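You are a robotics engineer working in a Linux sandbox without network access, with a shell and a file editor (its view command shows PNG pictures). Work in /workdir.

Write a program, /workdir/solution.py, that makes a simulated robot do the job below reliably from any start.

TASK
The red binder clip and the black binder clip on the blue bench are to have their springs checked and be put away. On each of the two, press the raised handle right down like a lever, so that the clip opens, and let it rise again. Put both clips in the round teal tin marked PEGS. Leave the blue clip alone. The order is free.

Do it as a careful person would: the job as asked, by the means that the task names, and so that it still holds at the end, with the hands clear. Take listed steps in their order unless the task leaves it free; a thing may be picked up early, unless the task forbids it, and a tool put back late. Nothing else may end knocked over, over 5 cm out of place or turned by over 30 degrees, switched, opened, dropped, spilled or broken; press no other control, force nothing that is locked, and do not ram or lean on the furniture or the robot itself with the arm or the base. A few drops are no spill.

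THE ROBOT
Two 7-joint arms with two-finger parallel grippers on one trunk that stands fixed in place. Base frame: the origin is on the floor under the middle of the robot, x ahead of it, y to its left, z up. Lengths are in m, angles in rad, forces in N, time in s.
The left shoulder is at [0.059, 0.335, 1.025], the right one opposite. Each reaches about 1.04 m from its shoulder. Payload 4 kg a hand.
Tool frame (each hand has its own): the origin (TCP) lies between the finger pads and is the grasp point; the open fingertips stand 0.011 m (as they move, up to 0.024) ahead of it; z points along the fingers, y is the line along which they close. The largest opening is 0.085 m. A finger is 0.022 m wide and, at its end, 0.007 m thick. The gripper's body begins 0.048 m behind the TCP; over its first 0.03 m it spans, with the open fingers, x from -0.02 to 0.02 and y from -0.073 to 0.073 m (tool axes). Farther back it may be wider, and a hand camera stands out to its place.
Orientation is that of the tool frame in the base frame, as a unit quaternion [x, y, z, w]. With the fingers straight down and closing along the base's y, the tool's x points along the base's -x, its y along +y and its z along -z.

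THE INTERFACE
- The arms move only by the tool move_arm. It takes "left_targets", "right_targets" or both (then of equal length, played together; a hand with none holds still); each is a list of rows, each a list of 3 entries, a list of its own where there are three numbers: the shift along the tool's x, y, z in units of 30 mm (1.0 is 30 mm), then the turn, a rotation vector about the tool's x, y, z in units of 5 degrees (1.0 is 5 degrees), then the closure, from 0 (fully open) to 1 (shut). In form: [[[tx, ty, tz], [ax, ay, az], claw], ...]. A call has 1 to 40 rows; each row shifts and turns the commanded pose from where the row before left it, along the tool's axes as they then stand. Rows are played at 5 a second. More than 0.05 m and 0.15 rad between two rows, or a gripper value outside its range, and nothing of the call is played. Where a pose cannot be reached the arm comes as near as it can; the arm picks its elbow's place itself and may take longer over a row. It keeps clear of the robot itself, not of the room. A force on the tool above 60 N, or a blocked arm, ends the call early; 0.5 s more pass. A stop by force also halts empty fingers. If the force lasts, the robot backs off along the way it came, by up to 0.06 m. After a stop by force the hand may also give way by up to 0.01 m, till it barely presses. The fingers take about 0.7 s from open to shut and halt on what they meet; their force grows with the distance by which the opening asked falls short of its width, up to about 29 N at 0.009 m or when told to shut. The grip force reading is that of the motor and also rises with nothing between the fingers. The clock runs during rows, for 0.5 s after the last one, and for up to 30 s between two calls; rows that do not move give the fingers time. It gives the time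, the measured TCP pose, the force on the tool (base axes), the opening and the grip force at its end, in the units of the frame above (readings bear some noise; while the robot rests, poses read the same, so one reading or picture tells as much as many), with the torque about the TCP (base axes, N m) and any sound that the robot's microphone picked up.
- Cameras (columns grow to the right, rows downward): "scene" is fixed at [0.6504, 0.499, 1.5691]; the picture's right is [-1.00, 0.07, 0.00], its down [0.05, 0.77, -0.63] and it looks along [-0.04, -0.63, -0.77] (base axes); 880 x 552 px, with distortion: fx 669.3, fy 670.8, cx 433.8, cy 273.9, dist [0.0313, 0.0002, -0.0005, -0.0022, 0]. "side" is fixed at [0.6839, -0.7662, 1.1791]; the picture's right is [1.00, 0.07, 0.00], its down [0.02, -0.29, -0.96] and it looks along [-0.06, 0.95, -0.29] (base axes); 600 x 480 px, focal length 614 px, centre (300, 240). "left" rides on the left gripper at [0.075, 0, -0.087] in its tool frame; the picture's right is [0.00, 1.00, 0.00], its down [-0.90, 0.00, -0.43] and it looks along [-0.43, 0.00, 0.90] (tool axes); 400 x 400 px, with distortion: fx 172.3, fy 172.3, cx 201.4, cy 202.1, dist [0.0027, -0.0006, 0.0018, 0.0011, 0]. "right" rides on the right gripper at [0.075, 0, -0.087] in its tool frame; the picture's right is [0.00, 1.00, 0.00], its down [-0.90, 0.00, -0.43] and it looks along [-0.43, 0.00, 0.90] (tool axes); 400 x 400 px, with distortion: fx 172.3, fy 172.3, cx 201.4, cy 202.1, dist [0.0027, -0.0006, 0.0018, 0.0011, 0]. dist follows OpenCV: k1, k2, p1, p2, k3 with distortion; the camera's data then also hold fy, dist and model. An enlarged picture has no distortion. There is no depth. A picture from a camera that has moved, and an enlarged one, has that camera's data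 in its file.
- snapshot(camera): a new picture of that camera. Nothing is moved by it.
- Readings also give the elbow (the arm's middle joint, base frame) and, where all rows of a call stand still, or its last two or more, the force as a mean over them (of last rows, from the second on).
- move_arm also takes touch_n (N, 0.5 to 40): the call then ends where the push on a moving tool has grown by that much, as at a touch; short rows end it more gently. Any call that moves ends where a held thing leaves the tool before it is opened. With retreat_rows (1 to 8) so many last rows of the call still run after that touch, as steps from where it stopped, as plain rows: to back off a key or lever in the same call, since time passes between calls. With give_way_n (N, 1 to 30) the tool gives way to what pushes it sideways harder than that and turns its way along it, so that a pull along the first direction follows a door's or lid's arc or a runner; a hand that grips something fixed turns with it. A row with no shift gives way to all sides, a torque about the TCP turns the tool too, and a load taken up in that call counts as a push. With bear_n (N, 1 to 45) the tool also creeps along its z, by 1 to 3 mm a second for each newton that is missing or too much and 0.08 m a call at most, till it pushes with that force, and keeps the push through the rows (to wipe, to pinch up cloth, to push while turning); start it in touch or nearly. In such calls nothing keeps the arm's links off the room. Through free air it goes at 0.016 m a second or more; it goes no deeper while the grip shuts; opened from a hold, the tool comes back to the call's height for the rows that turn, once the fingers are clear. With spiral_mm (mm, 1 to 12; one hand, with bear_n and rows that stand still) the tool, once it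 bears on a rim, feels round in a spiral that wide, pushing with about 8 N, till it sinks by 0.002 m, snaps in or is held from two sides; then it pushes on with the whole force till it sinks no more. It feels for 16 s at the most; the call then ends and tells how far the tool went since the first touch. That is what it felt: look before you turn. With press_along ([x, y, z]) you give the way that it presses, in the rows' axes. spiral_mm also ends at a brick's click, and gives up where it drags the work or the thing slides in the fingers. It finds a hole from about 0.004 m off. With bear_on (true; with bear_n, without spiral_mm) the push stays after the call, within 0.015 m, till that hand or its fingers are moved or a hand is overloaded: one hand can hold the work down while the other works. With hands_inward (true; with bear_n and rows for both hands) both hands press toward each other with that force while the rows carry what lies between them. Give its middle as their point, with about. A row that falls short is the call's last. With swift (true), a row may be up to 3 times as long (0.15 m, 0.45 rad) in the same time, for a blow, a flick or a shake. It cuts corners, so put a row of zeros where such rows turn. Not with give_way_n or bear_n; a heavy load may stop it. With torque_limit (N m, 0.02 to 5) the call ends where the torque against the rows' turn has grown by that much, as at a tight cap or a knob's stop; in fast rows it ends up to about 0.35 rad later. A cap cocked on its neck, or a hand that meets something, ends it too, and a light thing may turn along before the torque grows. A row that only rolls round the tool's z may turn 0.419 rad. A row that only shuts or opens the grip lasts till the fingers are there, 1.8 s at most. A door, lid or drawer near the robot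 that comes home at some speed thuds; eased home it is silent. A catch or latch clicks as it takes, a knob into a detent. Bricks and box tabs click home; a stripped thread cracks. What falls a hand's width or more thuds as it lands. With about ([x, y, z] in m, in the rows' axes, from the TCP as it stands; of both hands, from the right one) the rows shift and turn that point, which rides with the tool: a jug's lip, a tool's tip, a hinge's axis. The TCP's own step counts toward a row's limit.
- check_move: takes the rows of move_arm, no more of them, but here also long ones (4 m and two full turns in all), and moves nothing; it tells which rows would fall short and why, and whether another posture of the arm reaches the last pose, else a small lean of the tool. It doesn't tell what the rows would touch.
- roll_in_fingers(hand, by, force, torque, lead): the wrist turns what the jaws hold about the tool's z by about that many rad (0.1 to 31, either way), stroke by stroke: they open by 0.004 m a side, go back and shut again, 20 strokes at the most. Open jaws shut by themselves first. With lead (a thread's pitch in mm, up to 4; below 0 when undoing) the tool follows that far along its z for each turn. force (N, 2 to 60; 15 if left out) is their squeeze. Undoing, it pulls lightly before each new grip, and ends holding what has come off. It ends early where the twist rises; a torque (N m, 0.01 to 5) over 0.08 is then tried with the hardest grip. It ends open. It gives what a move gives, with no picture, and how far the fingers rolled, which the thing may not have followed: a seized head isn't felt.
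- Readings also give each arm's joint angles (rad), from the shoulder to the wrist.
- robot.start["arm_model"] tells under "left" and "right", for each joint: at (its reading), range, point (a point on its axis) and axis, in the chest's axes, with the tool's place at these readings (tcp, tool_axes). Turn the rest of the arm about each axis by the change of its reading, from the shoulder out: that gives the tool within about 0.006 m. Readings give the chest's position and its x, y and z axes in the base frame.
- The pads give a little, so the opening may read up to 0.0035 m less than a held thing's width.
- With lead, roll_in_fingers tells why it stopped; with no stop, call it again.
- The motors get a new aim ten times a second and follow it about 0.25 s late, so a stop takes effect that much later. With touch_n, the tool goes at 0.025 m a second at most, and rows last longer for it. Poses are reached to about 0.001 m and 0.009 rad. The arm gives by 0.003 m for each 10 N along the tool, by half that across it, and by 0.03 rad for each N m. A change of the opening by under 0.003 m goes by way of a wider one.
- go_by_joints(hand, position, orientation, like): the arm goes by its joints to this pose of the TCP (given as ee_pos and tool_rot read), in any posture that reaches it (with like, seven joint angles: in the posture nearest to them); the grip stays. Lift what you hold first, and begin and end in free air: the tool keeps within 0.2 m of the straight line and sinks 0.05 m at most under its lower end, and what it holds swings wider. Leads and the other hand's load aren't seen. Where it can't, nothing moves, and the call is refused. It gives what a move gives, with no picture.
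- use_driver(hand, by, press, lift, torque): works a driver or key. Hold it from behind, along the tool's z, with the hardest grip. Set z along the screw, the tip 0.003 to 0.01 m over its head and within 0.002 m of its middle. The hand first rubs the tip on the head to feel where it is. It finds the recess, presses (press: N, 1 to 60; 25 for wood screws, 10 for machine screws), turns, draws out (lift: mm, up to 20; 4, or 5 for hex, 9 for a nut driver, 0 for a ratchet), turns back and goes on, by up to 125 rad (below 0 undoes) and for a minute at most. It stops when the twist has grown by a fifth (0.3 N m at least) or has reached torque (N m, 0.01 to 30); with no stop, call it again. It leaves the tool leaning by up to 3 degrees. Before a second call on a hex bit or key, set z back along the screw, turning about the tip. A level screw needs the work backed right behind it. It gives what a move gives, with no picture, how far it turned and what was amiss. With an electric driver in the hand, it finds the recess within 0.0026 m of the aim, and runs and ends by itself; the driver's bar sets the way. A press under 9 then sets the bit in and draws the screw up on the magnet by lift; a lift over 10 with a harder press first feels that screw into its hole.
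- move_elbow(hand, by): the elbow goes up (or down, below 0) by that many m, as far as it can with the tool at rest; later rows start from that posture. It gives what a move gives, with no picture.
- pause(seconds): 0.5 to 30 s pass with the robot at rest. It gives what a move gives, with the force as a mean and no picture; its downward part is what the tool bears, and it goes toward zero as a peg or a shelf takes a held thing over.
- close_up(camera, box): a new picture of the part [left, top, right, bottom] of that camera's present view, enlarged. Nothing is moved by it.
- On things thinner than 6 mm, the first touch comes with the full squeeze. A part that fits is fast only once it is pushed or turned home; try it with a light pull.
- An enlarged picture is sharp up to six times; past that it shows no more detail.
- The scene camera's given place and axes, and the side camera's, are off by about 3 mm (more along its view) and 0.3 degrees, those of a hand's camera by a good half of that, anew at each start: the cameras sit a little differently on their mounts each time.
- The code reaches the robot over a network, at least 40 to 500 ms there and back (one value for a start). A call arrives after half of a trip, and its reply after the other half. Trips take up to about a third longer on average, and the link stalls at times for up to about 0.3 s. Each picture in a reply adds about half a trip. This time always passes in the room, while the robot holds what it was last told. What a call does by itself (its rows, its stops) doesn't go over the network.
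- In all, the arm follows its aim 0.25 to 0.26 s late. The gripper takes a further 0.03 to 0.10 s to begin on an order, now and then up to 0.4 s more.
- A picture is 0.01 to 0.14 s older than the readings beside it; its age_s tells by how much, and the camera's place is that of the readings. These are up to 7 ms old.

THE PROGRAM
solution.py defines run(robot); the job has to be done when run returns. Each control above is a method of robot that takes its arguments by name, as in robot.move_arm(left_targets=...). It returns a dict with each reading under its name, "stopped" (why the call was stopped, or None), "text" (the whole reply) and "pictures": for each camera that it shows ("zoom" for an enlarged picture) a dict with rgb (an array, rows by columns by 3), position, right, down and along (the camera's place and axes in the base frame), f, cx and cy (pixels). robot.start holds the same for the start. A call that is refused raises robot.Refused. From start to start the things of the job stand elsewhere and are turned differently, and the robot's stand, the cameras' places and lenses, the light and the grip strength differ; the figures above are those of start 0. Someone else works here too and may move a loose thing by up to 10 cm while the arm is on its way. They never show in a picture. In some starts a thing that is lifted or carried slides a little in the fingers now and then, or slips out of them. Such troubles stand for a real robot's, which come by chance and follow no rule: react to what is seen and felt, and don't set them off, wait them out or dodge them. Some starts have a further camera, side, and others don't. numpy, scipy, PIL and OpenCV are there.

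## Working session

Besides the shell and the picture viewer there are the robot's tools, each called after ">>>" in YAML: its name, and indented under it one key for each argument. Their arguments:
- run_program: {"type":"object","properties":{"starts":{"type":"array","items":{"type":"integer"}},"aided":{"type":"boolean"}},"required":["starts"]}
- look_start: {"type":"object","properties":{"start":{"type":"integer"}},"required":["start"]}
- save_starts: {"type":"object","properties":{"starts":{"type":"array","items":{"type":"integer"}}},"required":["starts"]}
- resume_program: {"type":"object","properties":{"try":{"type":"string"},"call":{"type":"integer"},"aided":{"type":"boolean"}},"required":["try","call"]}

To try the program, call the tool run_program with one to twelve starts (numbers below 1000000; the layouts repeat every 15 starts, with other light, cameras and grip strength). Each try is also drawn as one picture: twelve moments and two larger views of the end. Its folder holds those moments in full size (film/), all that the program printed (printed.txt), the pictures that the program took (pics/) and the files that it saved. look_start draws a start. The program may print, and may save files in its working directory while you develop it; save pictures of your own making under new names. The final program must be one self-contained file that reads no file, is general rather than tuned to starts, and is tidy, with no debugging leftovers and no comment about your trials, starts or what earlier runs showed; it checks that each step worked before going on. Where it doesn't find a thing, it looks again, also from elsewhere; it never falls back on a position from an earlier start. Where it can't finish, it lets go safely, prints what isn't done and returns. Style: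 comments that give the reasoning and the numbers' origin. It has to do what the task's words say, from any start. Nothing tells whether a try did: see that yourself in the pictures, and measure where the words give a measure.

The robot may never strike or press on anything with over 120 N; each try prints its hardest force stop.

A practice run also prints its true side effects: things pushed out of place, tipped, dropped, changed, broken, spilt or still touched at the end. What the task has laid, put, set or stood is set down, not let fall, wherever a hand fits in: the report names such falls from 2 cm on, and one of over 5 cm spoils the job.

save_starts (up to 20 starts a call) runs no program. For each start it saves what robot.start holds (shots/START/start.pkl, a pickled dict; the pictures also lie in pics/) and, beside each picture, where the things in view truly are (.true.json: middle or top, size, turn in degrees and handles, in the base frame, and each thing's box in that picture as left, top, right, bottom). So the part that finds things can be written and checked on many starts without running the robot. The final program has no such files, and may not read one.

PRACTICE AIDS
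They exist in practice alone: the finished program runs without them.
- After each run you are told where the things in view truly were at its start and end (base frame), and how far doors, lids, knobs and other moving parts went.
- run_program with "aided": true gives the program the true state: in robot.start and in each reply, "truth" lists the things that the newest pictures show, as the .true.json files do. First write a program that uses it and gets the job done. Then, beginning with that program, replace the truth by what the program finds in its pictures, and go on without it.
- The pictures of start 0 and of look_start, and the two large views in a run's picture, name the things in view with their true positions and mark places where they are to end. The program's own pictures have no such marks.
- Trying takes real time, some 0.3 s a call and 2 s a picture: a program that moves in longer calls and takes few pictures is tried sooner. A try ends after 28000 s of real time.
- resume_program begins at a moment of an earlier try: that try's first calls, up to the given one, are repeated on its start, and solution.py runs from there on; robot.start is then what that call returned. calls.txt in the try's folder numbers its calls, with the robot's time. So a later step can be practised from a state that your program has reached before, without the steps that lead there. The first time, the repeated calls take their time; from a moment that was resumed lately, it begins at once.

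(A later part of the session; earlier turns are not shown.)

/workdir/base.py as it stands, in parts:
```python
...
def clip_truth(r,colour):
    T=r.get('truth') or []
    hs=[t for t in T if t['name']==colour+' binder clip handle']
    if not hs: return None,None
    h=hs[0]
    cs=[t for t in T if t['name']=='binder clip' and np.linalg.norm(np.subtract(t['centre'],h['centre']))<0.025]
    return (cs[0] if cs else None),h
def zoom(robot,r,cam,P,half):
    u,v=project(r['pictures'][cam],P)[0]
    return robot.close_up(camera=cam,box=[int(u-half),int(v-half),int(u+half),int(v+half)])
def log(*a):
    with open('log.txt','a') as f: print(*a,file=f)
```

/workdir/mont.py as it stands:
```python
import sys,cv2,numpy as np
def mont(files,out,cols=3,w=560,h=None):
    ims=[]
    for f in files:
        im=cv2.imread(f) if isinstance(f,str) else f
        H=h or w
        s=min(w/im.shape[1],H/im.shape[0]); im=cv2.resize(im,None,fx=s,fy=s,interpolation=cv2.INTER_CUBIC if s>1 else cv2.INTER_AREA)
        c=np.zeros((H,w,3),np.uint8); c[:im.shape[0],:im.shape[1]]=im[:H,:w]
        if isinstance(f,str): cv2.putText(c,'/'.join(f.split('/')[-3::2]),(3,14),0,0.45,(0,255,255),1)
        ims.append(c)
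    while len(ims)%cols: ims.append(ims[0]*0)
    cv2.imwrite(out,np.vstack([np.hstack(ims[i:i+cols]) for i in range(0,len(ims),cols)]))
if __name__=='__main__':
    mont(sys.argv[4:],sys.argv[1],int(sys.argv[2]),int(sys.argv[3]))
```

>>> run_program:
  starts: [0]

```text
start 0: the program ran to its end; ended at 11 s after 8 calls; force stops 0; side effects: none; picture: runs/008_start0/film.png
truly, at the start (base frame, m): red binder clip handle middle [0.739, 0.174, 0.772], turned to -0.0 degrees (shut 0.0, open 32.0); black binder clip handle middle [0.651, -0.09, 0.772], turned to -0.0 degrees (shut 0.0, open 32.0); binder clip middle [0.734, 0.165, 0.772], turned 149.0 degrees; peg tin middle [0.841, -0.037, 0.786], turned 158.0 degrees; binder clip middle [0.657, -0.098, 0.772], turned -141.0 degrees; blue binder clip handle middle [0.594, -0.001, 0.772], turned to -0.0 degrees (shut 0.0, open 32.0); black fabric weight middle [0.612, 0.34, 0.766], turned -85.0 degrees; ribbon roll middle [0.662, 0.278, 0.774], turned -90.0 degrees; binder clip middle [0.604, 0.0, 0.772], turned -90.0 degrees; lid middle [0.79, 0.242, 0.923], turned -115.0 degrees; nozzle cap middle [0.765, 0.3, 0.898], turned -112.0 degrees; glue nozzle middle [0.765, 0.3, 0.886], turned -112.0 degrees; pin tin lid middle [0.726, 0.369, 0.867], turned to -0.0 degrees (shut 0.0, open 120.0); lining roll middle [0.585, 0.537, 0.895], turned 50.0 degrees; stiffener bottle middle [0.79, 0.242, 0.844], turned -115.0 degrees; pin tin middle [0.73, 0.368, 0.814], turned -105.0 degrees
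truly, at the end (base frame, m): red binder clip handle middle [0.739, 0.174, 0.772], turned to -0.0 degrees (shut 0.0, open 32.0); black binder clip handle middle [0.651, -0.09, 0.772], turned to -0.0 degrees (shut 0.0, open 32.0); binder clip middle [0.734, 0.165, 0.772], turned 149.0 degrees; peg tin middle [0.841, -0.037, 0.786], turned 158.0 degrees; binder clip middle [0.657, -0.098, 0.772], turned -141.0 degrees; binder clip middle [0.604, 0.0, 0.772], turned -90.0 degrees; blue binder clip handle middle [0.594, -0.001, 0.772], turned to -0.0 degrees (shut 0.0, open 32.0); lid middle [0.79, 0.242, 0.923], turned -115.0 degrees; floral fabric piece middle [0.711, -0.423, 0.773]; black fabric weight middle [0.612, 0.34, 0.766], turned -85.0 degrees; ribbon roll middle [0.662, 0.278, 0.774], turned -90.0 degrees; nozzle cap middle [0.765, 0.3, 0.898], turned -112.0 degrees; stiffener bottle middle [0.79, 0.242, 0.844], turned -115.0 degrees; glue nozzle middle [0.765, 0.3, 0.886], turned -112.0 degrees; pin tin lid middle [0.726, 0.369, 0.867], turned to -0.0 degrees (shut 0.0, open 120.0); lining roll middle [0.585, 0.537, 0.895], turned 50.0 degrees
truly, parts that move: red binder clip handle turns from 0 (shut) to 32 (open) degrees: -0 at the start, -0 to -0 on the way, -0 at the end; black binder clip handle turns from 0 (shut) to 32 (open) degrees: -0 at the start, -0 to -0 on the way, -0 at the end; blue binder clip handle turns from 0 (shut) to 32 (open) degrees: -0 at the start, -0 to -0 on the way, -0 at the end; pin tin lid turns from 0 (shut) to 120 (open) degrees: -0 at the start, -0 to -0 on the way, -0 at the end
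{'stopped': None, 'text': 'right hand would fall short: row 2, 3, 4, 5 (row 2: joint 4 at its end (1 is at the shoulder); short by 0.033 m and 0.122 rad; no clear posture reaches the last pose from here)', 'right hand would fall short': 'row 2, 3, 4, 5 (row 2: joint 4 at its end (1 is at the shoulder); short by 0.033 m and 0.122 rad; no clear posture reaches the last pose from here)', 'pictures': {}}
{'stopped': None, 'text': 'right hand would fall short: row 9, 10 (row 9: joint 6, 7 at its end (1 is at the shoulder); short by 0.002 m and 0.314 rad; another posture of the arm reaches the last pose)', 'right hand would fall short': 'row 9, 10 (row 9: joint 6, 7 at its end (1 is at the shoulder); short by 0.002 m and 0.314 rad; another posture of the arm reaches the last pose)', 'pictures': {}}
```

```bash
cd /workdir; d=$(ls -td runs/*/ | head -1); echo $d; python3 -c "
import cv2,numpy as np
cv2.imwrite('pics/m1.png',np.hstack([cv2.imread('$d/g%d.png'%i) for i in range(3)]))"
```

```text
runs/008_start0/
```

View /workdir/pics/m1.png

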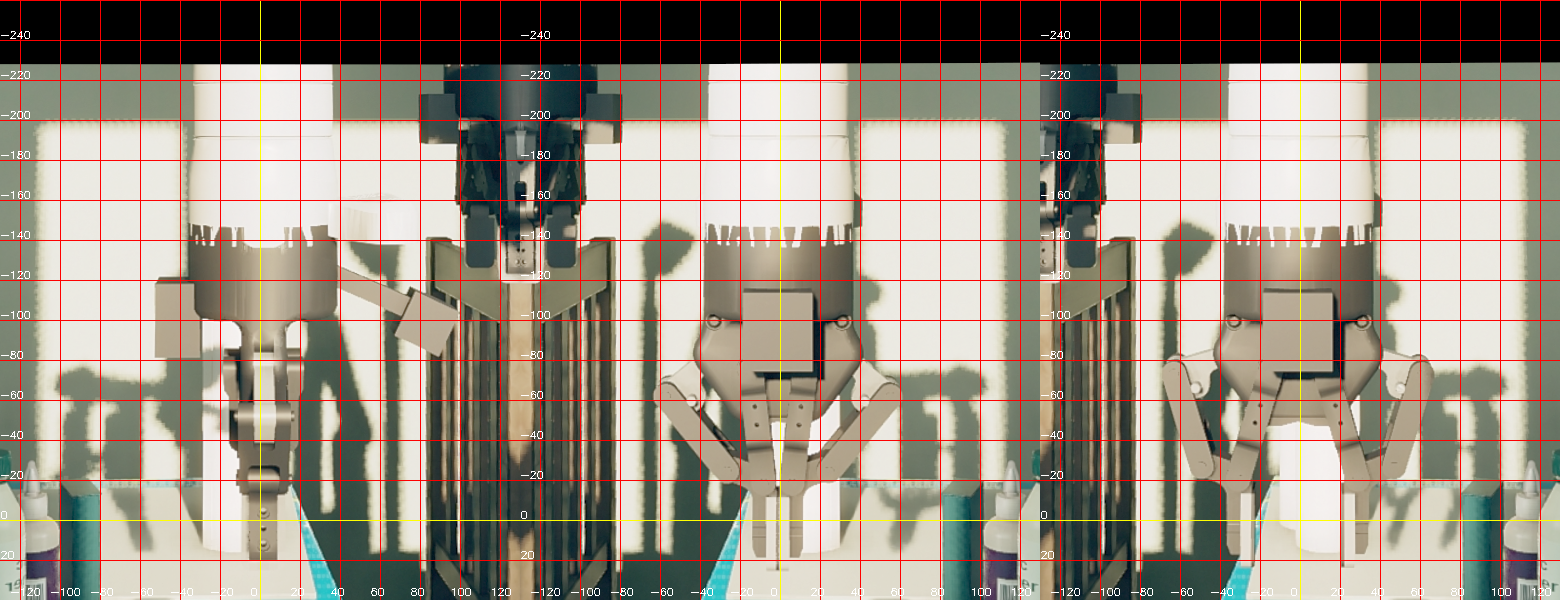

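```bash
mkdir -p /workdir/src; cd /workdir; cat > src/a_geom.py <<'E'
import itertools

import cv2
import numpy as np
from scipy import ndimage, optimize
from scipy.spatial.transform import Rotation

DEG = np.pi / 180
UP = np.array([0.0, 0.0, 1.0])


# --------------------------------------------------------------------- poses
# A pose is a 4 x 4 matrix. Lengths are in m unless a table says mm.

def turn(vector):
    return Rotation.from_rotvec(vector).as_matrix()


def turn_vector(matrix):
    return Rotation.from_matrix(matrix).as_rotvec()


def pose(rotation, position):
    T = np.eye(4)
    T[:3, :3], T[:3, 3] = rotation, position
    return T


def shifted(T, by):
    return pose(T[:3, :3], T[:3, 3] + by)


def apply(T, points):
    return points @ T[:3, :3].T + T[:3, 3]


def apart(A, B):
    """Distance and angle between two poses."""
    return np.linalg.norm(A[:3, 3] - B[:3, 3]), np.linalg.norm(turn_vector(A[:3, :3].T @ B[:3, :3]))


def wrap(angle):
    return (angle + np.pi) % (2 * np.pi) - np.pi


def heading(angle):
    return np.array([np.cos(angle), np.sin(angle)])


def tool_rotation(twist, lean):
    """Fingers down with the camera toward `twist`, then leant so that they point
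    toward the level vector `lean` by its length in rad."""
    return turn([lean[1], -lean[0], 0]) @ turn(twist * UP) @ np.diag([1.0, -1.0, -1.0])


def twist_and_lean(R):
    level = np.hypot(R[0, 2], R[1, 2])
    lean = R[:2, 2] * np.arctan2(level, -R[2, 2]) / max(level, 1e-9)
    upright = turn([lean[1], -lean[0], 0]).T @ R
    return np.arctan2(upright[1, 0], upright[0, 0]), lean
E
cat > collect.py <<'E'
import pickle
from base import project, clip_truth
E
python3 - <<'E'
src=open('src/a_geom.py').read()
base=open('base.py').read()
col='''
SH={'left':np.array([0.059,0.335,1.025]),'right':np.array([0.059,-0.335,1.025])}
def cur(r,side): return pose(Rotation.from_quat(r[side+'_tool_rot']).as_matrix(),r[side+'_ee_pos'])
def unwrapped(side,T):
    tw,lean=twist_and_lean(T[:3,:3]); d=T[:2,3]-SH[side][:2]
    c=np.arctan2(d[1],d[0])+(15*DEG if side=='right' else -15*DEG)
    return c+wrap(tw-c),lean
def goto(robot,r,side,B):
    A=cur(r,side); (t0,l0),(t1,l1)=unwrapped(side,A),unwrapped(side,B)
    n=int(max(1,np.ceil(np.linalg.norm(A[:3,3]-B[:3,3])/0.04),np.ceil((abs(t1-t0)+np.linalg.norm(l1-l0))/0.13)))
    P=[pose(tool_rotation(t0+(t1-t0)*s,l0+(l1-l0)*s),A[:3,3]+(B[:3,3]-A[:3,3])*s) for s in np.linspace(0,1,n+1)]
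    rows=[[(a[:3,:3].T@(b[:3,3]-a[:3,3])/0.03).tolist(),(turn_vector(a[:3,:3].T@b[:3,:3])/(5*DEG)).tolist(),0.0] for a,b in zip(P,P[1:])]+[[[0,0,0],[0,0,0],0.0]]
    for i in range(0,len(rows),40): r=robot.move_arm(**{side+'_targets':rows[i:i+40]})
    log(side,np.round(B[:3,3],3),np.round(apart(cur(r,side),B),4),r[side+'_joint angles'],r['stopped'])
    return r
def run(robot):
    r=r0=robot.start
    D={'start':r0['pictures'],'survey':[],'zoom':[],'truth':[r0['truth']]}
    truth={}
    def note(s):
        for col in ('red','black','blue'):
            c,h=clip_truth(s,col)
            if c: truth[col]=(c,h)
        D['truth'].append(s.get('truth'))
    note(r0)
    for side,s,cols in (('right',-1,['black','blue']),('left',1,['red'])):
        home=cur(r,side)
        for x,y,tw,tilt in ((0.64,0.15,180,10),(0.76,0.10,90,20),(0.74,0.26,10,15),(0.86,0.12,15,35)):
            p=np.array([x,s*y,1.0]); d=p[:2]-SH[side][:2]; d/=np.linalg.norm(d)
            r=goto(robot,r,side,pose(tool_rotation(-s*tw*DEG,d*tilt*DEG),p))
            q=robot.snapshot(camera=side); note(q)
            D['survey'].append((side,cur(r,side),q['pictures'][side]))
        for col in cols:
            if col not in truth: continue
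            P=np.array(truth[col][0]['centre']); d=P[:2]-SH[side][:2]; L=np.linalg.norm(d); d/=L
            p=np.r_[SH[side][:2]+d*min(L-0.05,0.80),0.99]
            r=goto(robot,r,side,pose(tool_rotation(np.arctan2(d[1],d[0]),d*28*DEG),p))
            q=robot.snapshot(camera=side); note(q)
            D['survey'].append((side,cur(r,side),q['pictures'][side]))
            P=np.array(truth[col][0]['centre'])
            z=zoom(robot,q,side,P,36)['pictures']['zoom']
            D['zoom'].append((col,side,cur(r,side),z,truth[col]))
        r=goto(robot,r,side,home)
    for col in truth:
        P=np.array(truth[col][0]['centre'])
        try: z=zoom(robot,r0,'scene',P,46)['pictures']['zoom']
        except robot.Refused as e: log(e); continue
        D['zoom'].append((col,'scene',None,z,truth[col]))
    D['clips']=truth
    pickle.dump(D,open('data.pkl','wb'))
'''
open('solution.py','w').write(base+src+col)
E
```

```text
(no output)
```

>>> run_program:
  starts: [15,16,17,18,19,20,21,22,24,26,27,28]
  aided: true

```text
start 15: the program ran to its end; ended at 50 s after 30 calls; force stops 0; side effects: none; picture: runs/009_start15/film.png
truly, at the start (base frame, m): red binder clip handle middle [0.74, 0.174, 0.772], turned to -0.0 degrees (shut 0.0, open 32.0); black binder clip handle middle [0.65, -0.09, 0.772], turned to -0.0 degrees (shut 0.0, open 32.0); binder clip middle [0.735, 0.164, 0.772], turned 149.0 degrees; peg tin middle [0.841, -0.037, 0.786], turned 158.0 degrees; binder clip middle [0.657, -0.098, 0.772], turned -141.0 degrees; nozzle cap middle [0.765, 0.3, 0.898], turned -112.0 degrees; lid middle [0.79, 0.242, 0.923], turned -115.0 degrees; ribbon roll middle [0.662, 0.278, 0.774], turned -90.0 degrees; black fabric weight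 middle [0.612, 0.34, 0.766], turned -85.0 degrees; pin tin lid middle [0.726, 0.369, 0.867], turned to -0.0 degrees (shut 0.0, open 120.0); glue nozzle middle [0.765, 0.3, 0.886], turned -112.0 degrees; lining roll middle [0.585, 0.537, 0.895], turned 50.0 degrees; pin tin middle [0.73, 0.368, 0.814], turned -105.0 degrees; stiffener bottle middle [0.79, 0.242, 0.844], turned -115.0 degrees; spare glue bottle middle [0.765, 0.3, 0.818], turned -112.0 degrees; blue binder clip handle middle [0.594, -0.001, 0.772], turned to -0.0 degrees (shut 0.0, open 32.0)
truly, at the end (base frame, m): red binder clip handle middle [0.74, 0.174, 0.772], turned to -0.0 degrees (shut 0.0, open 32.0); black binder clip handle middle [0.65, -0.09, 0.772], turned to -0.0 degrees (shut 0.0, open 32.0); binder clip middle [0.735, 0.164, 0.772], turned 149.0 degrees; peg tin middle [0.841, -0.037, 0.786], turned 158.0 degrees; binder clip middle [0.657, -0.098, 0.772], turned -141.0 degrees; nozzle cap middle [0.765, 0.3, 0.898], turned -112.0 degrees; lid middle [0.79, 0.242, 0.923], turned -115.0 degrees; ribbon roll middle [0.662, 0.278, 0.774], turned -90.0 degrees; black fabric weight middle [0.612, 0.34, 0.766], turned -85.0 degrees; pin tin lid middle [0.726, 0.369, 0.867], turned to -0.0 degrees (shut 0.0, open 120.0); glue nozzle middle [0.765, 0.3, 0.886], turned -112.0 degrees; lining roll middle [0.585, 0.537, 0.895], turned 50.0 degrees; pin tin middle [0.73, 0.368, 0.814], turned -105.0 degrees; stiffener bottle middle [0.79, 0.242, 0.844], turned -115.0 degrees; spare glue bottle middle [0.765, 0.3, 0.818], turned -112.0 degrees; blue binder clip handle middle [0.594, -0.001, 0.772], turned to -0.0 degrees (shut 0.0, open 32.0)
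truly, parts that move: red binder clip handle turns from 0 (shut) to 32 (open) degrees: -0 at the start, -0 to -0 on the way, -0 at the end; black binder clip handle turns from 0 (shut) to 32 (open) degrees: -0 at the start, -0 to -0 on the way, -0 at the end; pin tin lid turns from 0 (shut) to 120 (open) degrees: -0 at the start, -0 to -0 on the way, -0 at the end; blue binder clip handle turns from 0 (shut) to 32 (open) degrees: -0 at the start, -0 to -0 on the way, -0 at the end

start 16: the program ran to its end; ended at 45 s after 30 calls; force stops 0; side effects: none; picture: runs/009_start16/film.png
truly, at the start (base frame, m): red binder clip handle middle [0.653, 0.127, 0.772], turned to -0.0 degrees (shut 0.0, open 32.0); black binder clip handle middle [0.67, -0.202, 0.772], turned to -0.0 degrees (shut 0.0, open 32.0); binder clip middle [0.643, 0.124, 0.772], turned 100.0 degrees; peg tin middle [0.914, 0.055, 0.786], turned -164.0 degrees; binder clip middle [0.662, -0.195, 0.772], turned 42.0 degrees; lid middle [0.79, 0.192, 0.923], turned -115.0 degrees; nozzle cap middle [0.765, 0.25, 0.898], turned -112.0 degrees; black fabric weight middle [0.612, 0.29, 0.766], turned -85.0 degrees; pin tin lid middle [0.726, 0.319, 0.867], turned to -0.0 degrees (shut 0.0, open 120.0); ribbon roll middle [0.662, 0.228, 0.774], turned -90.0 degrees; lining roll middle [0.585, 0.487, 0.895], turned 50.0 degrees; glue nozzle middle [0.765, 0.25, 0.886], turned -112.0 degrees; blue binder clip handle middle [0.594, -0.051, 0.772], turned to -0.0 degrees (shut 0.0, open 32.0); binder clip middle [0.604, -0.051, 0.772], turned -90.0 degrees
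truly, at the end (base frame, m): red binder clip handle middle [0.653, 0.127, 0.772], turned to -0.0 degrees (shut 0.0, open 32.0); black binder clip handle middle [0.67, -0.202, 0.772], turned to -0.0 degrees (shut 0.0, open 32.0); binder clip middle [0.643, 0.124, 0.772], turned 100.0 degrees; peg tin middle [0.914, 0.055, 0.786], turned -164.0 degrees; binder clip middle [0.662, -0.195, 0.772], turned 42.0 degrees; lid middle [0.79, 0.192, 0.923], turned -115.0 degrees; nozzle cap middle [0.765, 0.25, 0.898], turned -112.0 degrees; black fabric weight middle [0.612, 0.29, 0.766], turned -85.0 degrees; pin tin lid middle [0.726, 0.319, 0.867], turned to -0.0 degrees (shut 0.0, open 120.0); ribbon roll middle [0.662, 0.228, 0.774], turned -90.0 degrees; lining roll middle [0.585, 0.487, 0.895], turned 50.0 degrees; glue nozzle middle [0.765, 0.25, 0.886], turned -112.0 degrees; blue binder clip handle middle [0.594, -0.051, 0.772], turned to -0.0 degrees (shut 0.0, open 32.0); binder clip middle [0.604, -0.051, 0.772], turned -90.0 degrees
truly, parts that move: red binder clip handle turns from 0 (shut) to 32 (open) degrees: -0 at the start, -0 to -0 on the way, -0 at the end; black binder clip handle turns from 0 (shut) to 32 (open) degrees: -0 at the start, -0 to -0 on the way, -0 at the end; pin tin lid turns from 0 (shut) to 120 (open) degrees: -0 at the start, -0 to -0 on the way, -0 at the end; blue binder clip handle turns from 0 (shut) to 32 (open) degrees: -0 at the start, -0 to -0 on the way, -0 at the end

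start 17: the program ran to its end; ended at 49 s after 30 calls; force stops 0; side effects: none; picture: runs/009_start17/film.png
truly, at the start (base frame, m): red binder clip handle middle [0.83, 0.117, 0.772], turned to -0.0 degrees (shut 0.0, open 32.0); black binder clip handle middle [0.788, -0.069, 0.772], turned to -0.0 degrees (shut 0.0, open 32.0); binder clip middle [0.834, 0.127, 0.772], turned -24.0 degrees; peg tin middle [0.652, -0.109, 0.786], turned 91.0 degrees; binder clip middle [0.779, -0.074, 0.772], turned 116.0 degrees; lid middle [0.79, 0.242, 0.923], turned -115.0 degrees; nozzle cap middle [0.765, 0.3, 0.898], turned -112.0 degrees; ribbon roll middle [0.662, 0.278, 0.774], turned -90.0 degrees; blue binder clip handle middle [0.594, -0.001, 0.772], turned to -0.0 degrees (shut 0.0, open 32.0); glue nozzle middle [0.765, 0.3, 0.886], turned -112.0 degrees; binder clip middle [0.604, -0.001, 0.772], turned -90.0 degrees; black fabric weight middle [0.612, 0.34, 0.766], turned -85.0 degrees; pin tin lid middle [0.726, 0.369, 0.867], turned to -0.0 degrees (shut 0.0, open 120.0); stiffener bottle middle [0.79, 0.242, 0.844], turned -115.0 degrees; spare glue bottle middle [0.765, 0.3, 0.818], turned -112.0 degrees; pin tin middle [0.73, 0.368, 0.814], turned -105.0 degrees
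truly, at the end (base frame, m): red binder clip handle middle [0.83, 0.117, 0.772], turned to -0.0 degrees (shut 0.0, open 32.0); black binder clip handle middle [0.788, -0.069, 0.772], turned to -0.0 degrees (shut 0.0, open 32.0); binder clip middle [0.834, 0.127, 0.772], turned -24.0 degrees; peg tin middle [0.652, -0.109, 0.786], turned 91.0 degrees; binder clip middle [0.779, -0.074, 0.772], turned 116.0 degrees; lid middle [0.79, 0.242, 0.923], turned -115.0 degrees; nozzle cap middle [0.765, 0.3, 0.898], turned -112.0 degrees; ribbon roll middle [0.662, 0.278, 0.774], turned -90.0 degrees; blue binder clip handle middle [0.594, -0.001, 0.772], turned to -0.0 degrees (shut 0.0, open 32.0); glue nozzle middle [0.765, 0.3, 0.886], turned -112.0 degrees; binder clip middle [0.604, -0.001, 0.772], turned -90.0 degrees; black fabric weight middle [0.612, 0.34, 0.766], turned -85.0 degrees; pin tin lid middle [0.726, 0.369, 0.867], turned to -0.0 degrees (shut 0.0, open 120.0); stiffener bottle middle [0.79, 0.242, 0.844], turned -115.0 degrees; spare glue bottle middle [0.765, 0.3, 0.818], turned -112.0 degrees; pin tin middle [0.73, 0.368, 0.814], turned -105.0 degrees
truly, parts that move: red binder clip handle turns from 0 (shut) to 32 (open) degrees: -0 at the start, -0 to -0 on the way, -0 at the end; black binder clip handle turns from 0 (shut) to 32 (open) degrees: -0 at the start, -0 to -0 on the way, -0 at the end; blue binder clip handle turns from 0 (shut) to 32 (open) degrees: -0 at the start, -0 to -0 on the way, -0 at the end; pin tin lid turns from 0 (shut) to 120 (open) degrees: -0 at the start, -0 to -0 on the way, -0 at the end

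start 18: the program ran to its end; ended at 40 s after 30 calls; force stops 0; side effects: none; picture: runs/009_start18/film.png
truly, at the start (base frame, m): red binder clip handle middle [0.758, 0.211, 0.772], turned to -0.0 degrees (shut 0.0, open 32.0); black binder clip handle middle [0.766, -0.081, 0.772], turned to -0.0 degrees (shut 0.0, open 32.0); binder clip middle [0.768, 0.21, 0.772], turned -102.0 degrees; peg tin middle [0.982, 0.103, 0.786], turned -77.0 degrees; binder clip middle [0.774, -0.089, 0.772], turned -138.0 degrees; blue binder clip handle middle [0.644, -0.001, 0.772], turned to -0.0 degrees (shut 0.0, open 32.0); binder clip middle [0.654, -0.001, 0.772], turned -90.0 degrees; black fabric weight middle [0.662, 0.34, 0.766], turned -85.0 degrees; lining roll middle [0.635, 0.537, 0.895], turned 50.0 degrees
truly, at the end (base frame, m): red binder clip handle middle [0.758, 0.211, 0.772], turned to -0.0 degrees (shut 0.0, open 32.0); black binder clip handle middle [0.766, -0.081, 0.772], turned to -0.0 degrees (shut 0.0, open 32.0); binder clip middle [0.768, 0.21, 0.772], turned -102.0 degrees; peg tin middle [0.982, 0.103, 0.786], turned -77.0 degrees; binder clip middle [0.774, -0.089, 0.772], turned -138.0 degrees; blue binder clip handle middle [0.644, -0.001, 0.772], turned to -0.0 degrees (shut 0.0, open 32.0); binder clip middle [0.654, -0.001, 0.772], turned -90.0 degrees; black fabric weight middle [0.662, 0.34, 0.766], turned -85.0 degrees
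truly, parts that move: red binder clip handle turns from 0 (shut) to 32 (open) degrees: -0 at the start, -0 to -0 on the way, -0 at the end; black binder clip handle turns from 0 (shut) to 32 (open) degrees: -0 at the start, -0 to -0 on the way, -0 at the end; blue binder clip handle turns from 0 (shut) to 32 (open) degrees: -0 at the start, -0 to -0 on the way, -0 at the end; small spray bottle trigger turns from 0 (shut) to 20 (open) degrees: -0 at the start, -0 to -0 on the way, -0 at the end; pin tin lid turns from 0 (shut) to 120 (open) degrees: -0 at the start, -0 to -0 on the way, -0 at the end

start 19: the program ran to its end; ended at 51 s after 30 calls; force stops 0; side effects: none; picture: runs/009_start19/film.png
truly, at the start (base frame, m): red binder clip handle middle [0.708, 0.0, 0.772], turned to -0.0 degrees (shut 0.0, open 32.0); black binder clip handle middle [0.668, -0.148, 0.772], turned to -0.0 degrees (shut 0.0, open 32.0); binder clip middle [0.705, 0.01, 0.772], turned 12.0 degrees; peg tin middle [0.848, -0.016, 0.786], turned 171.0 degrees; binder clip middle [0.659, -0.153, 0.772], turned 115.0 degrees; blue binder clip handle middle [0.594, -0.051, 0.772], turned to -0.0 degrees (shut 0.0, open 32.0); binder clip middle [0.604, -0.051, 0.772], turned -90.0 degrees; lid middle [0.79, 0.192, 0.923], turned -115.0 degrees; ribbon roll middle [0.662, 0.228, 0.774], turned -90.0 degrees; nozzle cap middle [0.765, 0.25, 0.898], turned -112.0 degrees; black fabric weight middle [0.612, 0.29, 0.766], turned -85.0 degrees; glue nozzle middle [0.765, 0.25, 0.886], turned -112.0 degrees; pin tin lid middle [0.726, 0.319, 0.867], turned to -0.0 degrees (shut 0.0, open 120.0); stiffener bottle middle [0.79, 0.192, 0.844], turned -115.0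 degrees; spare glue bottle middle [0.765, 0.25, 0.818], turned -112.0 degrees; lining roll middle [0.585, 0.487, 0.895], turned 50.0 degrees
truly, at the end (base frame, m): red binder clip handle middle [0.708, 0.0, 0.772], turned to -0.0 degrees (shut 0.0, open 32.0); black binder clip handle middle [0.668, -0.148, 0.772], turned to -0.0 degrees (shut 0.0, open 32.0); binder clip middle [0.705, 0.01, 0.772], turned 12.0 degrees; peg tin middle [0.848, -0.016, 0.786], turned 171.0 degrees; binder clip middle [0.659, -0.153, 0.772], turned 115.0 degrees; blue binder clip handle middle [0.594, -0.051, 0.772], turned to -0.0 degrees (shut 0.0, open 32.0); binder clip middle [0.604, -0.051, 0.772], turned -90.0 degrees; lid middle [0.79, 0.192, 0.923], turned -115.0 degrees; ribbon roll middle [0.662, 0.228, 0.774], turned -90.0 degrees; nozzle cap middle [0.765, 0.25, 0.898], turned -112.0 degrees; black fabric weight middle [0.612, 0.29, 0.766], turned -85.0 degrees; glue nozzle middle [0.765, 0.25, 0.886], turned -112.0 degrees; pin tin lid middle [0.726, 0.319, 0.867], turned to -0.0 degrees (shut 0.0, open 120.0); stiffener bottle middle [0.79, 0.192, 0.844], turned -115.0 degrees; spare glue bottle middle [0.765, 0.25, 0.818], turned -112.0 degrees; lining roll middle [0.585, 0.487, 0.895], turned 50.0 degrees
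truly, parts that move: red binder clip handle turns from 0 (shut) to 32 (open) degrees: -0 at the start, -0 to -0 on the way, -0 at the end; black binder clip handle turns from 0 (shut) to 32 (open) degrees: -0 at the start, -0 to -0 on the way, -0 at the end; blue binder clip handle turns from 0 (shut) to 32 (open) degrees: -0 at the start, -0 to -0 on the way, -0 at the end; pin tin lid turns from 0 (shut) to 120 (open) degrees: -0 at the start, -0 to -0 on the way, -0 at the end

start 20: the program ran to its end; ended at 41 s after 30 calls; force stops 0; side effects: none; picture: runs/009_start20/film.png
truly, at the start (base frame, m): red binder clip handle middle [0.707, 0.093, 0.772], turned to -0.0 degrees (shut 0.0, open 32.0); black binder clip handle middle [0.715, -0.032, 0.772], turned to -0.0 degrees (shut 0.0, open 32.0); binder clip middle [0.711, 0.084, 0.772], turned -162.0 degrees; peg tin middle [0.856, -0.074, 0.786], turned 149.0 degrees; binder clip middle [0.725, -0.035, 0.772], turned -106.0 degrees; blue binder clip handle middle [0.644, -0.001, 0.772], turned to -0.0 degrees (shut 0.0, open 32.0); binder clip middle [0.654, -0.001, 0.772], turned -90.0 degrees
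truly, at the end (base frame, m): red binder clip handle middle [0.707, 0.093, 0.772], turned to -0.0 degrees (shut 0.0, open 32.0); black binder clip handle middle [0.715, -0.032, 0.772], turned to -0.0 degrees (shut 0.0, open 32.0); binder clip middle [0.711, 0.084, 0.772], turned -162.0 degrees; peg tin middle [0.856, -0.074, 0.786], turned 149.0 degrees; binder clip middle [0.725, -0.035, 0.772], turned -106.0 degrees; blue binder clip handle middle [0.644, -0.001, 0.772], turned to -0.0 degrees (shut 0.0, open 32.0); binder clip middle [0.654, -0.001, 0.772], turned -90.0 degrees
truly, parts that move: red binder clip handle turns from 0 (shut) to 32 (open) degrees: -0 at the start, -0 to -0 on the way, -0 at the end; black binder clip handle turns from 0 (shut) to 32 (open) degrees: -0 at the start, -0 to -0 on the way, -0 at the end; blue binder clip handle turns from 0 (shut) to 32 (open) degrees: -0 at the start, -0 to -0 on the way, -0 at the end; small spray bottle trigger turns from 0 (shut) to 20 (open) degrees: -0 at the start, -0 to -0 on the way, -0 at the end; pin tin lid turns from 0 (shut) to 120 (open) degrees: -0 at the start, -0 to -0 on the way, -0 at the end

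start 21: the program ran to its end; ended at 47 s after 30 calls; force stops 0; side effects: none; picture: runs/009_start21/film.png
truly, at the start (base frame, m): red binder clip handle middle [0.814, 0.144, 0.772], turned to -0.0 degrees (shut 0.0, open 32.0); black binder clip handle middle [0.727, -0.136, 0.772], turned to -0.0 degrees (shut 0.0, open 32.0); binder clip middle [0.804, 0.148, 0.772], turned 66.0 degrees; peg tin middle [0.827, -0.02, 0.786], turned 59.0 degrees; binder clip middle [0.737, -0.139, 0.772], turned -104.0 degrees; black fabric weight middle [0.662, 0.34, 0.766], turned -85.0 degrees
truly, at the end (base frame, m): red binder clip handle middle [0.814, 0.144, 0.772], turned to -0.0 degrees (shut 0.0, open 32.0); black binder clip handle middle [0.727, -0.136, 0.772], turned to -0.0 degrees (shut 0.0, open 32.0); binder clip middle [0.804, 0.148, 0.772], turned 66.0 degrees; peg tin middle [0.827, -0.02, 0.786], turned 59.0 degrees; binder clip middle [0.737, -0.139, 0.772], turned -104.0 degrees
truly, parts that move: red binder clip handle turns from 0 (shut) to 32 (open) degrees: -0 at the start, -0 to -0 on the way, -0 at the end; black binder clip handle turns from 0 (shut) to 32 (open) degrees: -0 at the start, -0 to -0 on the way, -0 at the end; blue binder clip handle turns from 0 (shut) to 32 (open) degrees: -0 at the start, -0 to -0 on the way, -0 at the end; small spray bottle trigger turns from 0 (shut) to 20 (open) degrees: -0 at the start, -0 to -0 on the way, -0 at the end; pin tin lid turns from 0 (shut) to 120 (open) degrees: -0 at the start, -0 to -0 on the way, -0 at the end

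start 22: the program ran to its end; ended at 44 s after 30 calls; force stops 0; side effects: none; picture: runs/009_start22/film.png
truly, at the start (base frame, m): red binder clip handle middle [0.782, 0.24, 0.772], turned to -0.0 degrees (shut 0.0, open 32.0); black binder clip handle middle [0.671, -0.053, 0.772], turned to -0.0 degrees (shut 0.0, open 32.0); binder clip middle [0.778, 0.23, 0.772], turned 155.0 degrees; peg tin middle [0.723, 0.079, 0.786], turned 103.0 degrees; binder clip middle [0.677, -0.045, 0.772], turned -38.0 degrees; blue binder clip handle middle [0.594, 0.049, 0.772], turned to -0.0 degrees (shut 0.0, open 32.0); binder clip middle [0.604, 0.049, 0.772], turned -90.0 degrees; lid middle [0.79, 0.292, 0.923], turned -115.0 degrees; nozzle cap middle [0.765, 0.35, 0.898], turned -112.0 degrees
truly, at the end (base frame, m): red binder clip handle middle [0.782, 0.24, 0.772], turned to -0.0 degrees (shut 0.0, open 32.0); black binder clip handle middle [0.671, -0.053, 0.772], turned to -0.0 degrees (shut 0.0, open 32.0); binder clip middle [0.778, 0.23, 0.772], turned 155.0 degrees; peg tin middle [0.723, 0.079, 0.786], turned 103.0 degrees; binder clip middle [0.677, -0.045, 0.772], turned -38.0 degrees; blue binder clip handle middle [0.594, 0.049, 0.772], turned to -0.0 degrees (shut 0.0, open 32.0); binder clip middle [0.604, 0.049, 0.772], turned -90.0 degrees; lid middle [0.79, 0.292, 0.923], turned -115.0 degrees; nozzle cap middle [0.765, 0.35, 0.898], turned -112.0 degrees
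truly, parts that move: red binder clip handle turns from 0 (shut) to 32 (open) degrees: -0 at the start, -0 to -0 on the way, -0 at the end; black binder clip handle turns from 0 (shut) to 32 (open) degrees: -0 at the start, -0 to -0 on the way, -0 at the end; blue binder clip handle turns from 0 (shut) to 32 (open) degrees: -0 at the start, -0 to -0 on the way, -0 at the end; small spray bottle trigger turns from 0 (shut) to 20 (open) degrees: -0 at the start, -0 to -0 on the way, -0 at the end; pin tin lid turns from 0 (shut) to 120 (open) degrees: -0 at the start, -0 to -0 on the way, -0 at the end

start 24: the program ran to its end; ended at 57 s after 30 calls; force stops 0; side effects: none; picture: runs/009_start24/film.png
truly, at the start (base frame, m): red binder clip handle middle [0.825, 0.127, 0.772], turned to -0.0 degrees (shut 0.0, open 32.0); black binder clip handle middle [0.759, -0.082, 0.772], turned to -0.0 degrees (shut 0.0, open 32.0); binder clip middle [0.835, 0.124, 0.772], turned -112.0 degrees; peg tin middle [0.871, -0.04, 0.786], turned -173.0 degrees; binder clip middle [0.75, -0.088, 0.772], turned 121.0 degrees; blue binder clip handle middle [0.594, -0.001, 0.772], turned to -0.0 degrees (shut 0.0, open 32.0); binder clip middle [0.604, -0.001, 0.772], turned -90.0 degrees; lid middle [0.79, 0.242, 0.923], turned -115.0 degrees; nozzle cap middle [0.765, 0.3, 0.898], turned -112.0 degrees; black fabric weight middle [0.612, 0.34, 0.766], turned -85.0 degrees; ribbon roll middle [0.662, 0.278, 0.774], turned -90.0 degrees; pin tin lid middle [0.726, 0.369, 0.867], turned to -0.0 degrees (shut 0.0, open 120.0); lining roll middle [0.585, 0.537, 0.895], turned 50.0 degrees; glue nozzle middle [0.765, 0.3, 0.886], turned -112.0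 degrees
truly, at the end (base frame, m): red binder clip handle middle [0.825, 0.127, 0.772], turned to -0.0 degrees (shut 0.0, open 32.0); black binder clip handle middle [0.759, -0.082, 0.772], turned to -0.0 degrees (shut 0.0, open 32.0); binder clip middle [0.835, 0.124, 0.772], turned -112.0 degrees; peg tin middle [0.871, -0.04, 0.786], turned -173.0 degrees; binder clip middle [0.75, -0.088, 0.772], turned 121.0 degrees; blue binder clip handle middle [0.594, -0.001, 0.772], turned to -0.0 degrees (shut 0.0, open 32.0); binder clip middle [0.604, -0.001, 0.772], turned -90.0 degrees; lid middle [0.79, 0.242, 0.923], turned -115.0 degrees; nozzle cap middle [0.765, 0.3, 0.898], turned -112.0 degrees; black fabric weight middle [0.612, 0.34, 0.766], turned -85.0 degrees; lining roll middle [0.585, 0.537, 0.895], turned 50.0 degrees; ribbon roll middle [0.662, 0.278, 0.774], turned -90.0 degrees; pin tin lid middle [0.726, 0.369, 0.867], turned to -0.0 degrees (shut 0.0, open 120.0); glue nozzle middle [0.765, 0.3, 0.886], turned -112.0 degrees
truly, parts that move: red binder clip handle turns from 0 (shut) to 32 (open) degrees: -0 at the start, -0 to -0 on the way, -0 at the end; black binder clip handle turns from 0 (shut) to 32 (open) degrees: -0 at the start, -0 to -0 on the way, -0 at the end; blue binder clip handle turns from 0 (shut) to 32 (open) degrees: -0 at the start, -0 to -0 on the way, -0 at the end; pin tin lid turns from 0 (shut) to 120 (open) degrees: -0 at the start, -0 to -0 on the way, -0 at the end; small spray bottle trigger turns from 0 (shut) to 20 (open) degrees: -0 at the start, -0 to -0 on the way, -0 at the end

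start 26: the program ran to its end; ended at 43 s after 30 calls; force stops 0; side effects: none; picture: runs/009_start26/film.png
truly, at the start (base frame, m): red binder clip handle middle [0.711, 0.25, 0.772], turned to -0.0 degrees (shut 0.0, open 32.0); black binder clip handle middle [0.734, -0.091, 0.772], turned to -0.0 degrees (shut 0.0, open 32.0); binder clip middle [0.721, 0.249, 0.772], turned -96.0 degrees; peg tin middle [0.815, 0.024, 0.786], turned -78.0 degrees; binder clip middle [0.724, -0.091, 0.772], turned 87.0 degrees; black fabric weight middle [0.662, 0.39, 0.766], turned -85.0 degrees; ribbon roll middle [0.712, 0.328, 0.774], turned -90.0 degrees; nozzle cap middle [0.815, 0.35, 0.898], turned -112.0 degrees; pin tin lid middle [0.776, 0.419, 0.867], turned to -0.0 degrees (shut 0.0, open 120.0); lid middle [0.84, 0.292, 0.923], turned -115.0 degrees; lining roll middle [0.635, 0.587, 0.895], turned 50.0 degrees; glue nozzle middle [0.815, 0.35, 0.886], turned -112.0 degrees; blue binder clip handle middle [0.644, 0.049, 0.772], turned to -0.0 degrees (shut 0.0, open 32.0); binder clip middle [0.654, 0.049, 0.772], turned -90.0 degrees; pin tin middle [0.78, 0.418, 0.814], turned -105.0 degrees; spare glue bottle middle [0.815, 0.35, 0.818], turned -112.0 degrees
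truly, at the end (base frame, m): red binder clip handle middle [0.711, 0.25, 0.772], turned to -0.0 degrees (shut 0.0, open 32.0); black binder clip handle middle [0.734, -0.091, 0.772], turned to -0.0 degrees (shut 0.0, open 32.0); binder clip middle [0.721, 0.249, 0.772], turned -96.0 degrees; peg tin middle [0.815, 0.024, 0.786], turned -78.0 degrees; binder clip middle [0.724, -0.091, 0.772], turned 87.0 degrees; black fabric weight middle [0.662, 0.39, 0.766], turned -85.0 degrees; ribbon roll middle [0.712, 0.328, 0.774], turned -90.0 degrees; nozzle cap middle [0.815, 0.35, 0.898], turned -112.0 degrees; pin tin lid middle [0.776, 0.419, 0.867], turned to -0.0 degrees (shut 0.0, open 120.0); lid middle [0.84, 0.292, 0.923], turned -115.0 degrees; lining roll middle [0.635, 0.587, 0.895], turned 50.0 degrees; glue nozzle middle [0.815, 0.35, 0.886], turned -112.0 degrees; blue binder clip handle middle [0.644, 0.049, 0.772], turned to -0.0 degrees (shut 0.0, open 32.0); binder clip middle [0.654, 0.049, 0.772], turned -90.0 degrees; pin tin middle [0.78, 0.418, 0.814], turned -105.0 degrees; spare glue bottle middle [0.815, 0.35, 0.818], turned -112.0 degrees
truly, parts that move: red binder clip handle turns from 0 (shut) to 32 (open) degrees: -0 at the start, -0 to -0 on the way, -0 at the end; black binder clip handle turns from 0 (shut) to 32 (open) degrees: -0 at the start, -0 to -0 on the way, -0 at the end; pin tin lid turns from 0 (shut) to 120 (open) degrees: -0 at the start, -0 to -0 on the way, -0 at the end; blue binder clip handle turns from 0 (shut) to 32 (open) degrees: -0 at the start, -0 to -0 on the way, -0 at the end

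start 27: the program ran to its end; ended at 42 s after 30 calls; force stops 0; side effects: none; picture: runs/009_start27/film.png
truly, at the start (base frame, m): red binder clip handle middle [0.897, 0.071, 0.772], turned to -0.0 degrees (shut 0.0, open 32.0); black binder clip handle middle [0.904, -0.155, 0.772], turned to -0.0 degrees (shut 0.0, open 32.0); binder clip middle [0.898, 0.061, 0.772], turned -174.0 degrees; peg tin middle [0.951, -0.045, 0.786], turned -84.0 degrees; binder clip middle [0.894, -0.158, 0.772], turned 103.0 degrees; lining roll middle [0.685, 0.487, 0.895], turned 50.0 degrees; black fabric weight middle [0.712, 0.29, 0.766], turned -85.0 degrees; ribbon roll middle [0.762, 0.228, 0.774], turned -90.0 degrees; pin tin lid middle [0.826, 0.319, 0.867], turned to -0.0 degrees (shut 0.0, open 120.0); lining roll middle [0.662, 0.553, 0.915], turned -20.0 degrees; nozzle cap middle [0.865, 0.25, 0.898], turned -112.0 degrees; glue nozzle middle [0.865, 0.25, 0.886], turned -112.0 degrees; lid middle [0.89, 0.192, 0.923], turned -115.0 degrees; pin tin middle [0.83, 0.318, 0.814], turned -105.0 degrees; blue binder clip handle middle [0.694, -0.051, 0.772], turned to -0.0 degrees (shut 0.0, open 32.0); spare glue bottle middle [0.865, 0.25, 0.818], turned -112.0 degrees
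truly, at the end (base frame, m): red binder clip handle middle [0.897, 0.071, 0.772], turned to -0.0 degrees (shut 0.0, open 32.0); black binder clip handle middle [0.904, -0.155, 0.772], turned to -0.0 degrees (shut 0.0, open 32.0); binder clip middle [0.898, 0.061, 0.772], turned -174.0 degrees; peg tin middle [0.951, -0.045, 0.786], turned -84.0 degrees; binder clip middle [0.894, -0.158, 0.772], turned 103.0 degrees; lining roll middle [0.685, 0.487, 0.895], turned 50.0 degrees; black fabric weight middle [0.712, 0.29, 0.766], turned -85.0 degrees; ribbon roll middle [0.762, 0.228, 0.774], turned -90.0 degrees; pin tin lid middle [0.826, 0.319, 0.867], turned to -0.0 degrees (shut 0.0, open 120.0); lining roll middle [0.662, 0.553, 0.915], turned -20.0 degrees; nozzle cap middle [0.865, 0.25, 0.898], turned -112.0 degrees; glue nozzle middle [0.865, 0.25, 0.886], turned -112.0 degrees; lid middle [0.89, 0.192, 0.923], turned -115.0 degrees; pin tin middle [0.83, 0.318, 0.814], turned -105.0 degrees; blue binder clip handle middle [0.694, -0.051, 0.772], turned to -0.0 degrees (shut 0.0, open 32.0); spare glue bottle middle [0.865, 0.25, 0.818], turned -112.0 degrees
truly, parts that move: red binder clip handle turns from 0 (shut) to 32 (open) degrees: -0 at the start, -0 to -0 on the way, -0 at the end; black binder clip handle turns from 0 (shut) to 32 (open) degrees: -0 at the start, -0 to -0 on the way, -0 at the end; pin tin lid turns from 0 (shut) to 120 (open) degrees: -0 at the start, -0 to -0 on the way, -0 at the end; blue binder clip handle turns from 0 (shut) to 32 (open) degrees: -0 at the start, -0 to -0 on the way, -0 at the end

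start 28: the program ran to its end; ended at 47 s after 30 calls; force stops 0; side effects: none; picture: runs/009_start28/film.png
truly, at the start (base frame, m): red binder clip handle middle [0.689, -0.027, 0.772], turned to -0.0 degrees (shut 0.0, open 32.0); black binder clip handle middle [0.694, -0.192, 0.772], turned to -0.0 degrees (shut 0.0, open 32.0); binder clip middle [0.681, -0.021, 0.772], turned 54.0 degrees; peg tin middle [0.85, -0.138, 0.786], turned 96.0 degrees; binder clip middle [0.704, -0.195, 0.772], turned -112.0 degrees; blue binder clip handle middle [0.594, -0.051, 0.772], turned to -0.0 degrees (shut 0.0, open 32.0); binder clip middle [0.604, -0.051, 0.772], turned -90.0 degrees; floral fabric piece middle [0.711, -0.474, 0.773]
truly, at the end (base frame, m): red binder clip handle middle [0.689, -0.027, 0.772], turned to -0.0 degrees (shut 0.0, open 32.0); black binder clip handle middle [0.694, -0.192, 0.772], turned to -0.0 degrees (shut 0.0, open 32.0); binder clip middle [0.681, -0.021, 0.772], turned 54.0 degrees; peg tin middle [0.85, -0.138, 0.786], turned 96.0 degrees; binder clip middle [0.704, -0.195, 0.772], turned -112.0 degrees; blue binder clip handle middle [0.594, -0.051, 0.772], turned to -0.0 degrees (shut 0.0, open 32.0); binder clip middle [0.604, -0.051, 0.772], turned -90.0 degrees; floral fabric piece middle [0.711, -0.474, 0.773]
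truly, parts that move: red binder clip handle turns from 0 (shut) to 32 (open) degrees: -0 at the start, -0 to -0 on the way, -0 at the end; black binder clip handle turns from 0 (shut) to 32 (open) degrees: -0 at the start, -0 to -0 on the way, -0 at the end; blue binder clip handle turns from 0 (shut) to 32 (open) degrees: -0 at the start, -0 to -0 on the way, -0 at the end; pin tin lid turns from 0 (shut) to 120 (open) degrees: -0 at the start, -0 to -0 on the way, -0 at the end
```

```bash
cd /workdir; cat runs/009_start27/log.txt | cut -c1-150; cat runs/009_*/log.txt | awk -F'[][]' '{split($4,a," "); if (a[1]>0.004||a[2]>0.02) print}' | head; python3 - <<'E'
import pickle,glob,numpy as np,cv2
from mont import mont
ims=[]
for f in sorted(glob.glob('runs/009_*/data.pkl')):
    D=pickle.load(open(f,'rb'))
    row=[]
    for cam in (0,1):
        for col in ('red','black','blue'):
            z=[z for z in D['zoom'] if z[0]==col and (z[1]=='scene')==cam]
            if z:
                im=z[0][3]['rgb'][:,:,::-1]; h,w=im.shape[:2]; k=int(h*0.3); row.append(im[h//2-k:h//2+k,w//2-k:w//2+k])
            else: row.append(np.zeros((10,10,3),np.uint8))
    ims+=row
mont(ims,'pics/m1.png',12,150)
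D=pickle.load(open('runs/009_start22/data.pkl','rb'))
mont([s[2]['rgb'][:,:,::-1] for s in D['survey']],'pics/m2.png',6,270)
cv2.imwrite('pics/m1.png',np.vstack([cv2.imread('pics/m1.png'),cv2.resize(cv2.imread('pics/m2.png'),(1800,600))]))
E
```

```text
right [ 0.64 -0.15  1.  ] [0.0027 0.0022] [-0.124, 0.81, -0.977, 1.117, 0.716, 1.351, 2.414] None
right [ 0.76 -0.1   1.  ] [0.0032 0.0057] [0.108, 0.913, -0.639, 0.75, 0.562, 1.241, 1.031] None
right [ 0.74 -0.26  1.  ] [0.0014 0.0109] [-0.056, 0.792, -0.401, 0.901, 0.332, 1.227, -0.093] None
right [ 0.86 -0.12  1.  ] [0.0029 0.0046] [0.14, 0.955, -0.372, 0.716, 0.386, 0.909, -0.152] None
right [ 0.842 -0.169  0.99 ] [0.0017 0.0031] [0.089, 0.972, -0.4, 0.639, 0.389, 1.087, -0.133] None
right [ 0.658 -0.071  0.99 ] [0.0006 0.0037] [0.131, 0.59, -0.463, 1.417, 0.422, 0.724, -0.298] None
right [ 0.415 -0.197  1.107] [0.001  0.0049] [-0.553, 0.461, -1.421, 1.463, 0.457, 1.599, 2.313] None
left [0.64 0.15 1.  ] [0.0015 0.0022] [0.124, 0.653, -0.353, 1.134, 0.241, 1.216, 2.688] None
left [0.76 0.1  1.  ] [0.0019 0.0032] [0.304, 0.852, -0.024, 0.756, 0.016, 1.185, 1.25] None
left [0.74 0.26 1.  ] [0.0012 0.0045] [0.209, 0.766, 0.271, 0.909, -0.22, 1.223, 0.188] None
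left [0.86 0.12 1.  ] [0.0022 0.0039] [0.33, 0.93, 0.232, 0.717, -0.248, 0.902, 0.112] None
left [0.819 0.087 0.99 ] [0.0022 0.0072] [0.375, 0.927, 0.229, 0.695, -0.225, 1.042, 0.094] None
left [0.495 0.224 1.062] [0.0014 0.0075] [-0.028, 0.365, -0.389, 1.388, 0.131, 1.417, 2.782] None
right [ 0.611 -0.168  0.99 ] [0.0053 0.005 ] [-0.201, 0.482, -0.721, 1.667, 0.592, 0.67, -0.483] None
right [ 0.679 -0.056  0.99 ] [0.0043 0.0071] [0.384, 0.592, -0.061, 1.337, 0.056, 0.719, -0.035] None
left [0.403 0.22  1.128] [0.0044 0.008 ] [-0.106, 0.148, -0.51, 1.447, 0.08, 1.569, 2.744] None
left [0.412 0.205 1.112] [0.0054 0.0057] [-0.595, 0.543, -1.597, 1.468, 0.548, 1.676, 2.194] None
right [ 0.86 -0.12  1.  ] [0.0041 0.0072] [0.239, 0.925, -0.056, 0.721, 0.052, 0.885, -0.01] None
left [0.76 0.1  1.  ] [0.0075 0.0501] [3.06, -1.152, 1.585, 0.813, 1.395, 1.532, 0.866] None
left [0.86 0.12 1.  ] [0.0044 0.0066] [0.44, 0.941, 0.583, 0.771, -0.616, 0.922, 0.269] None
```

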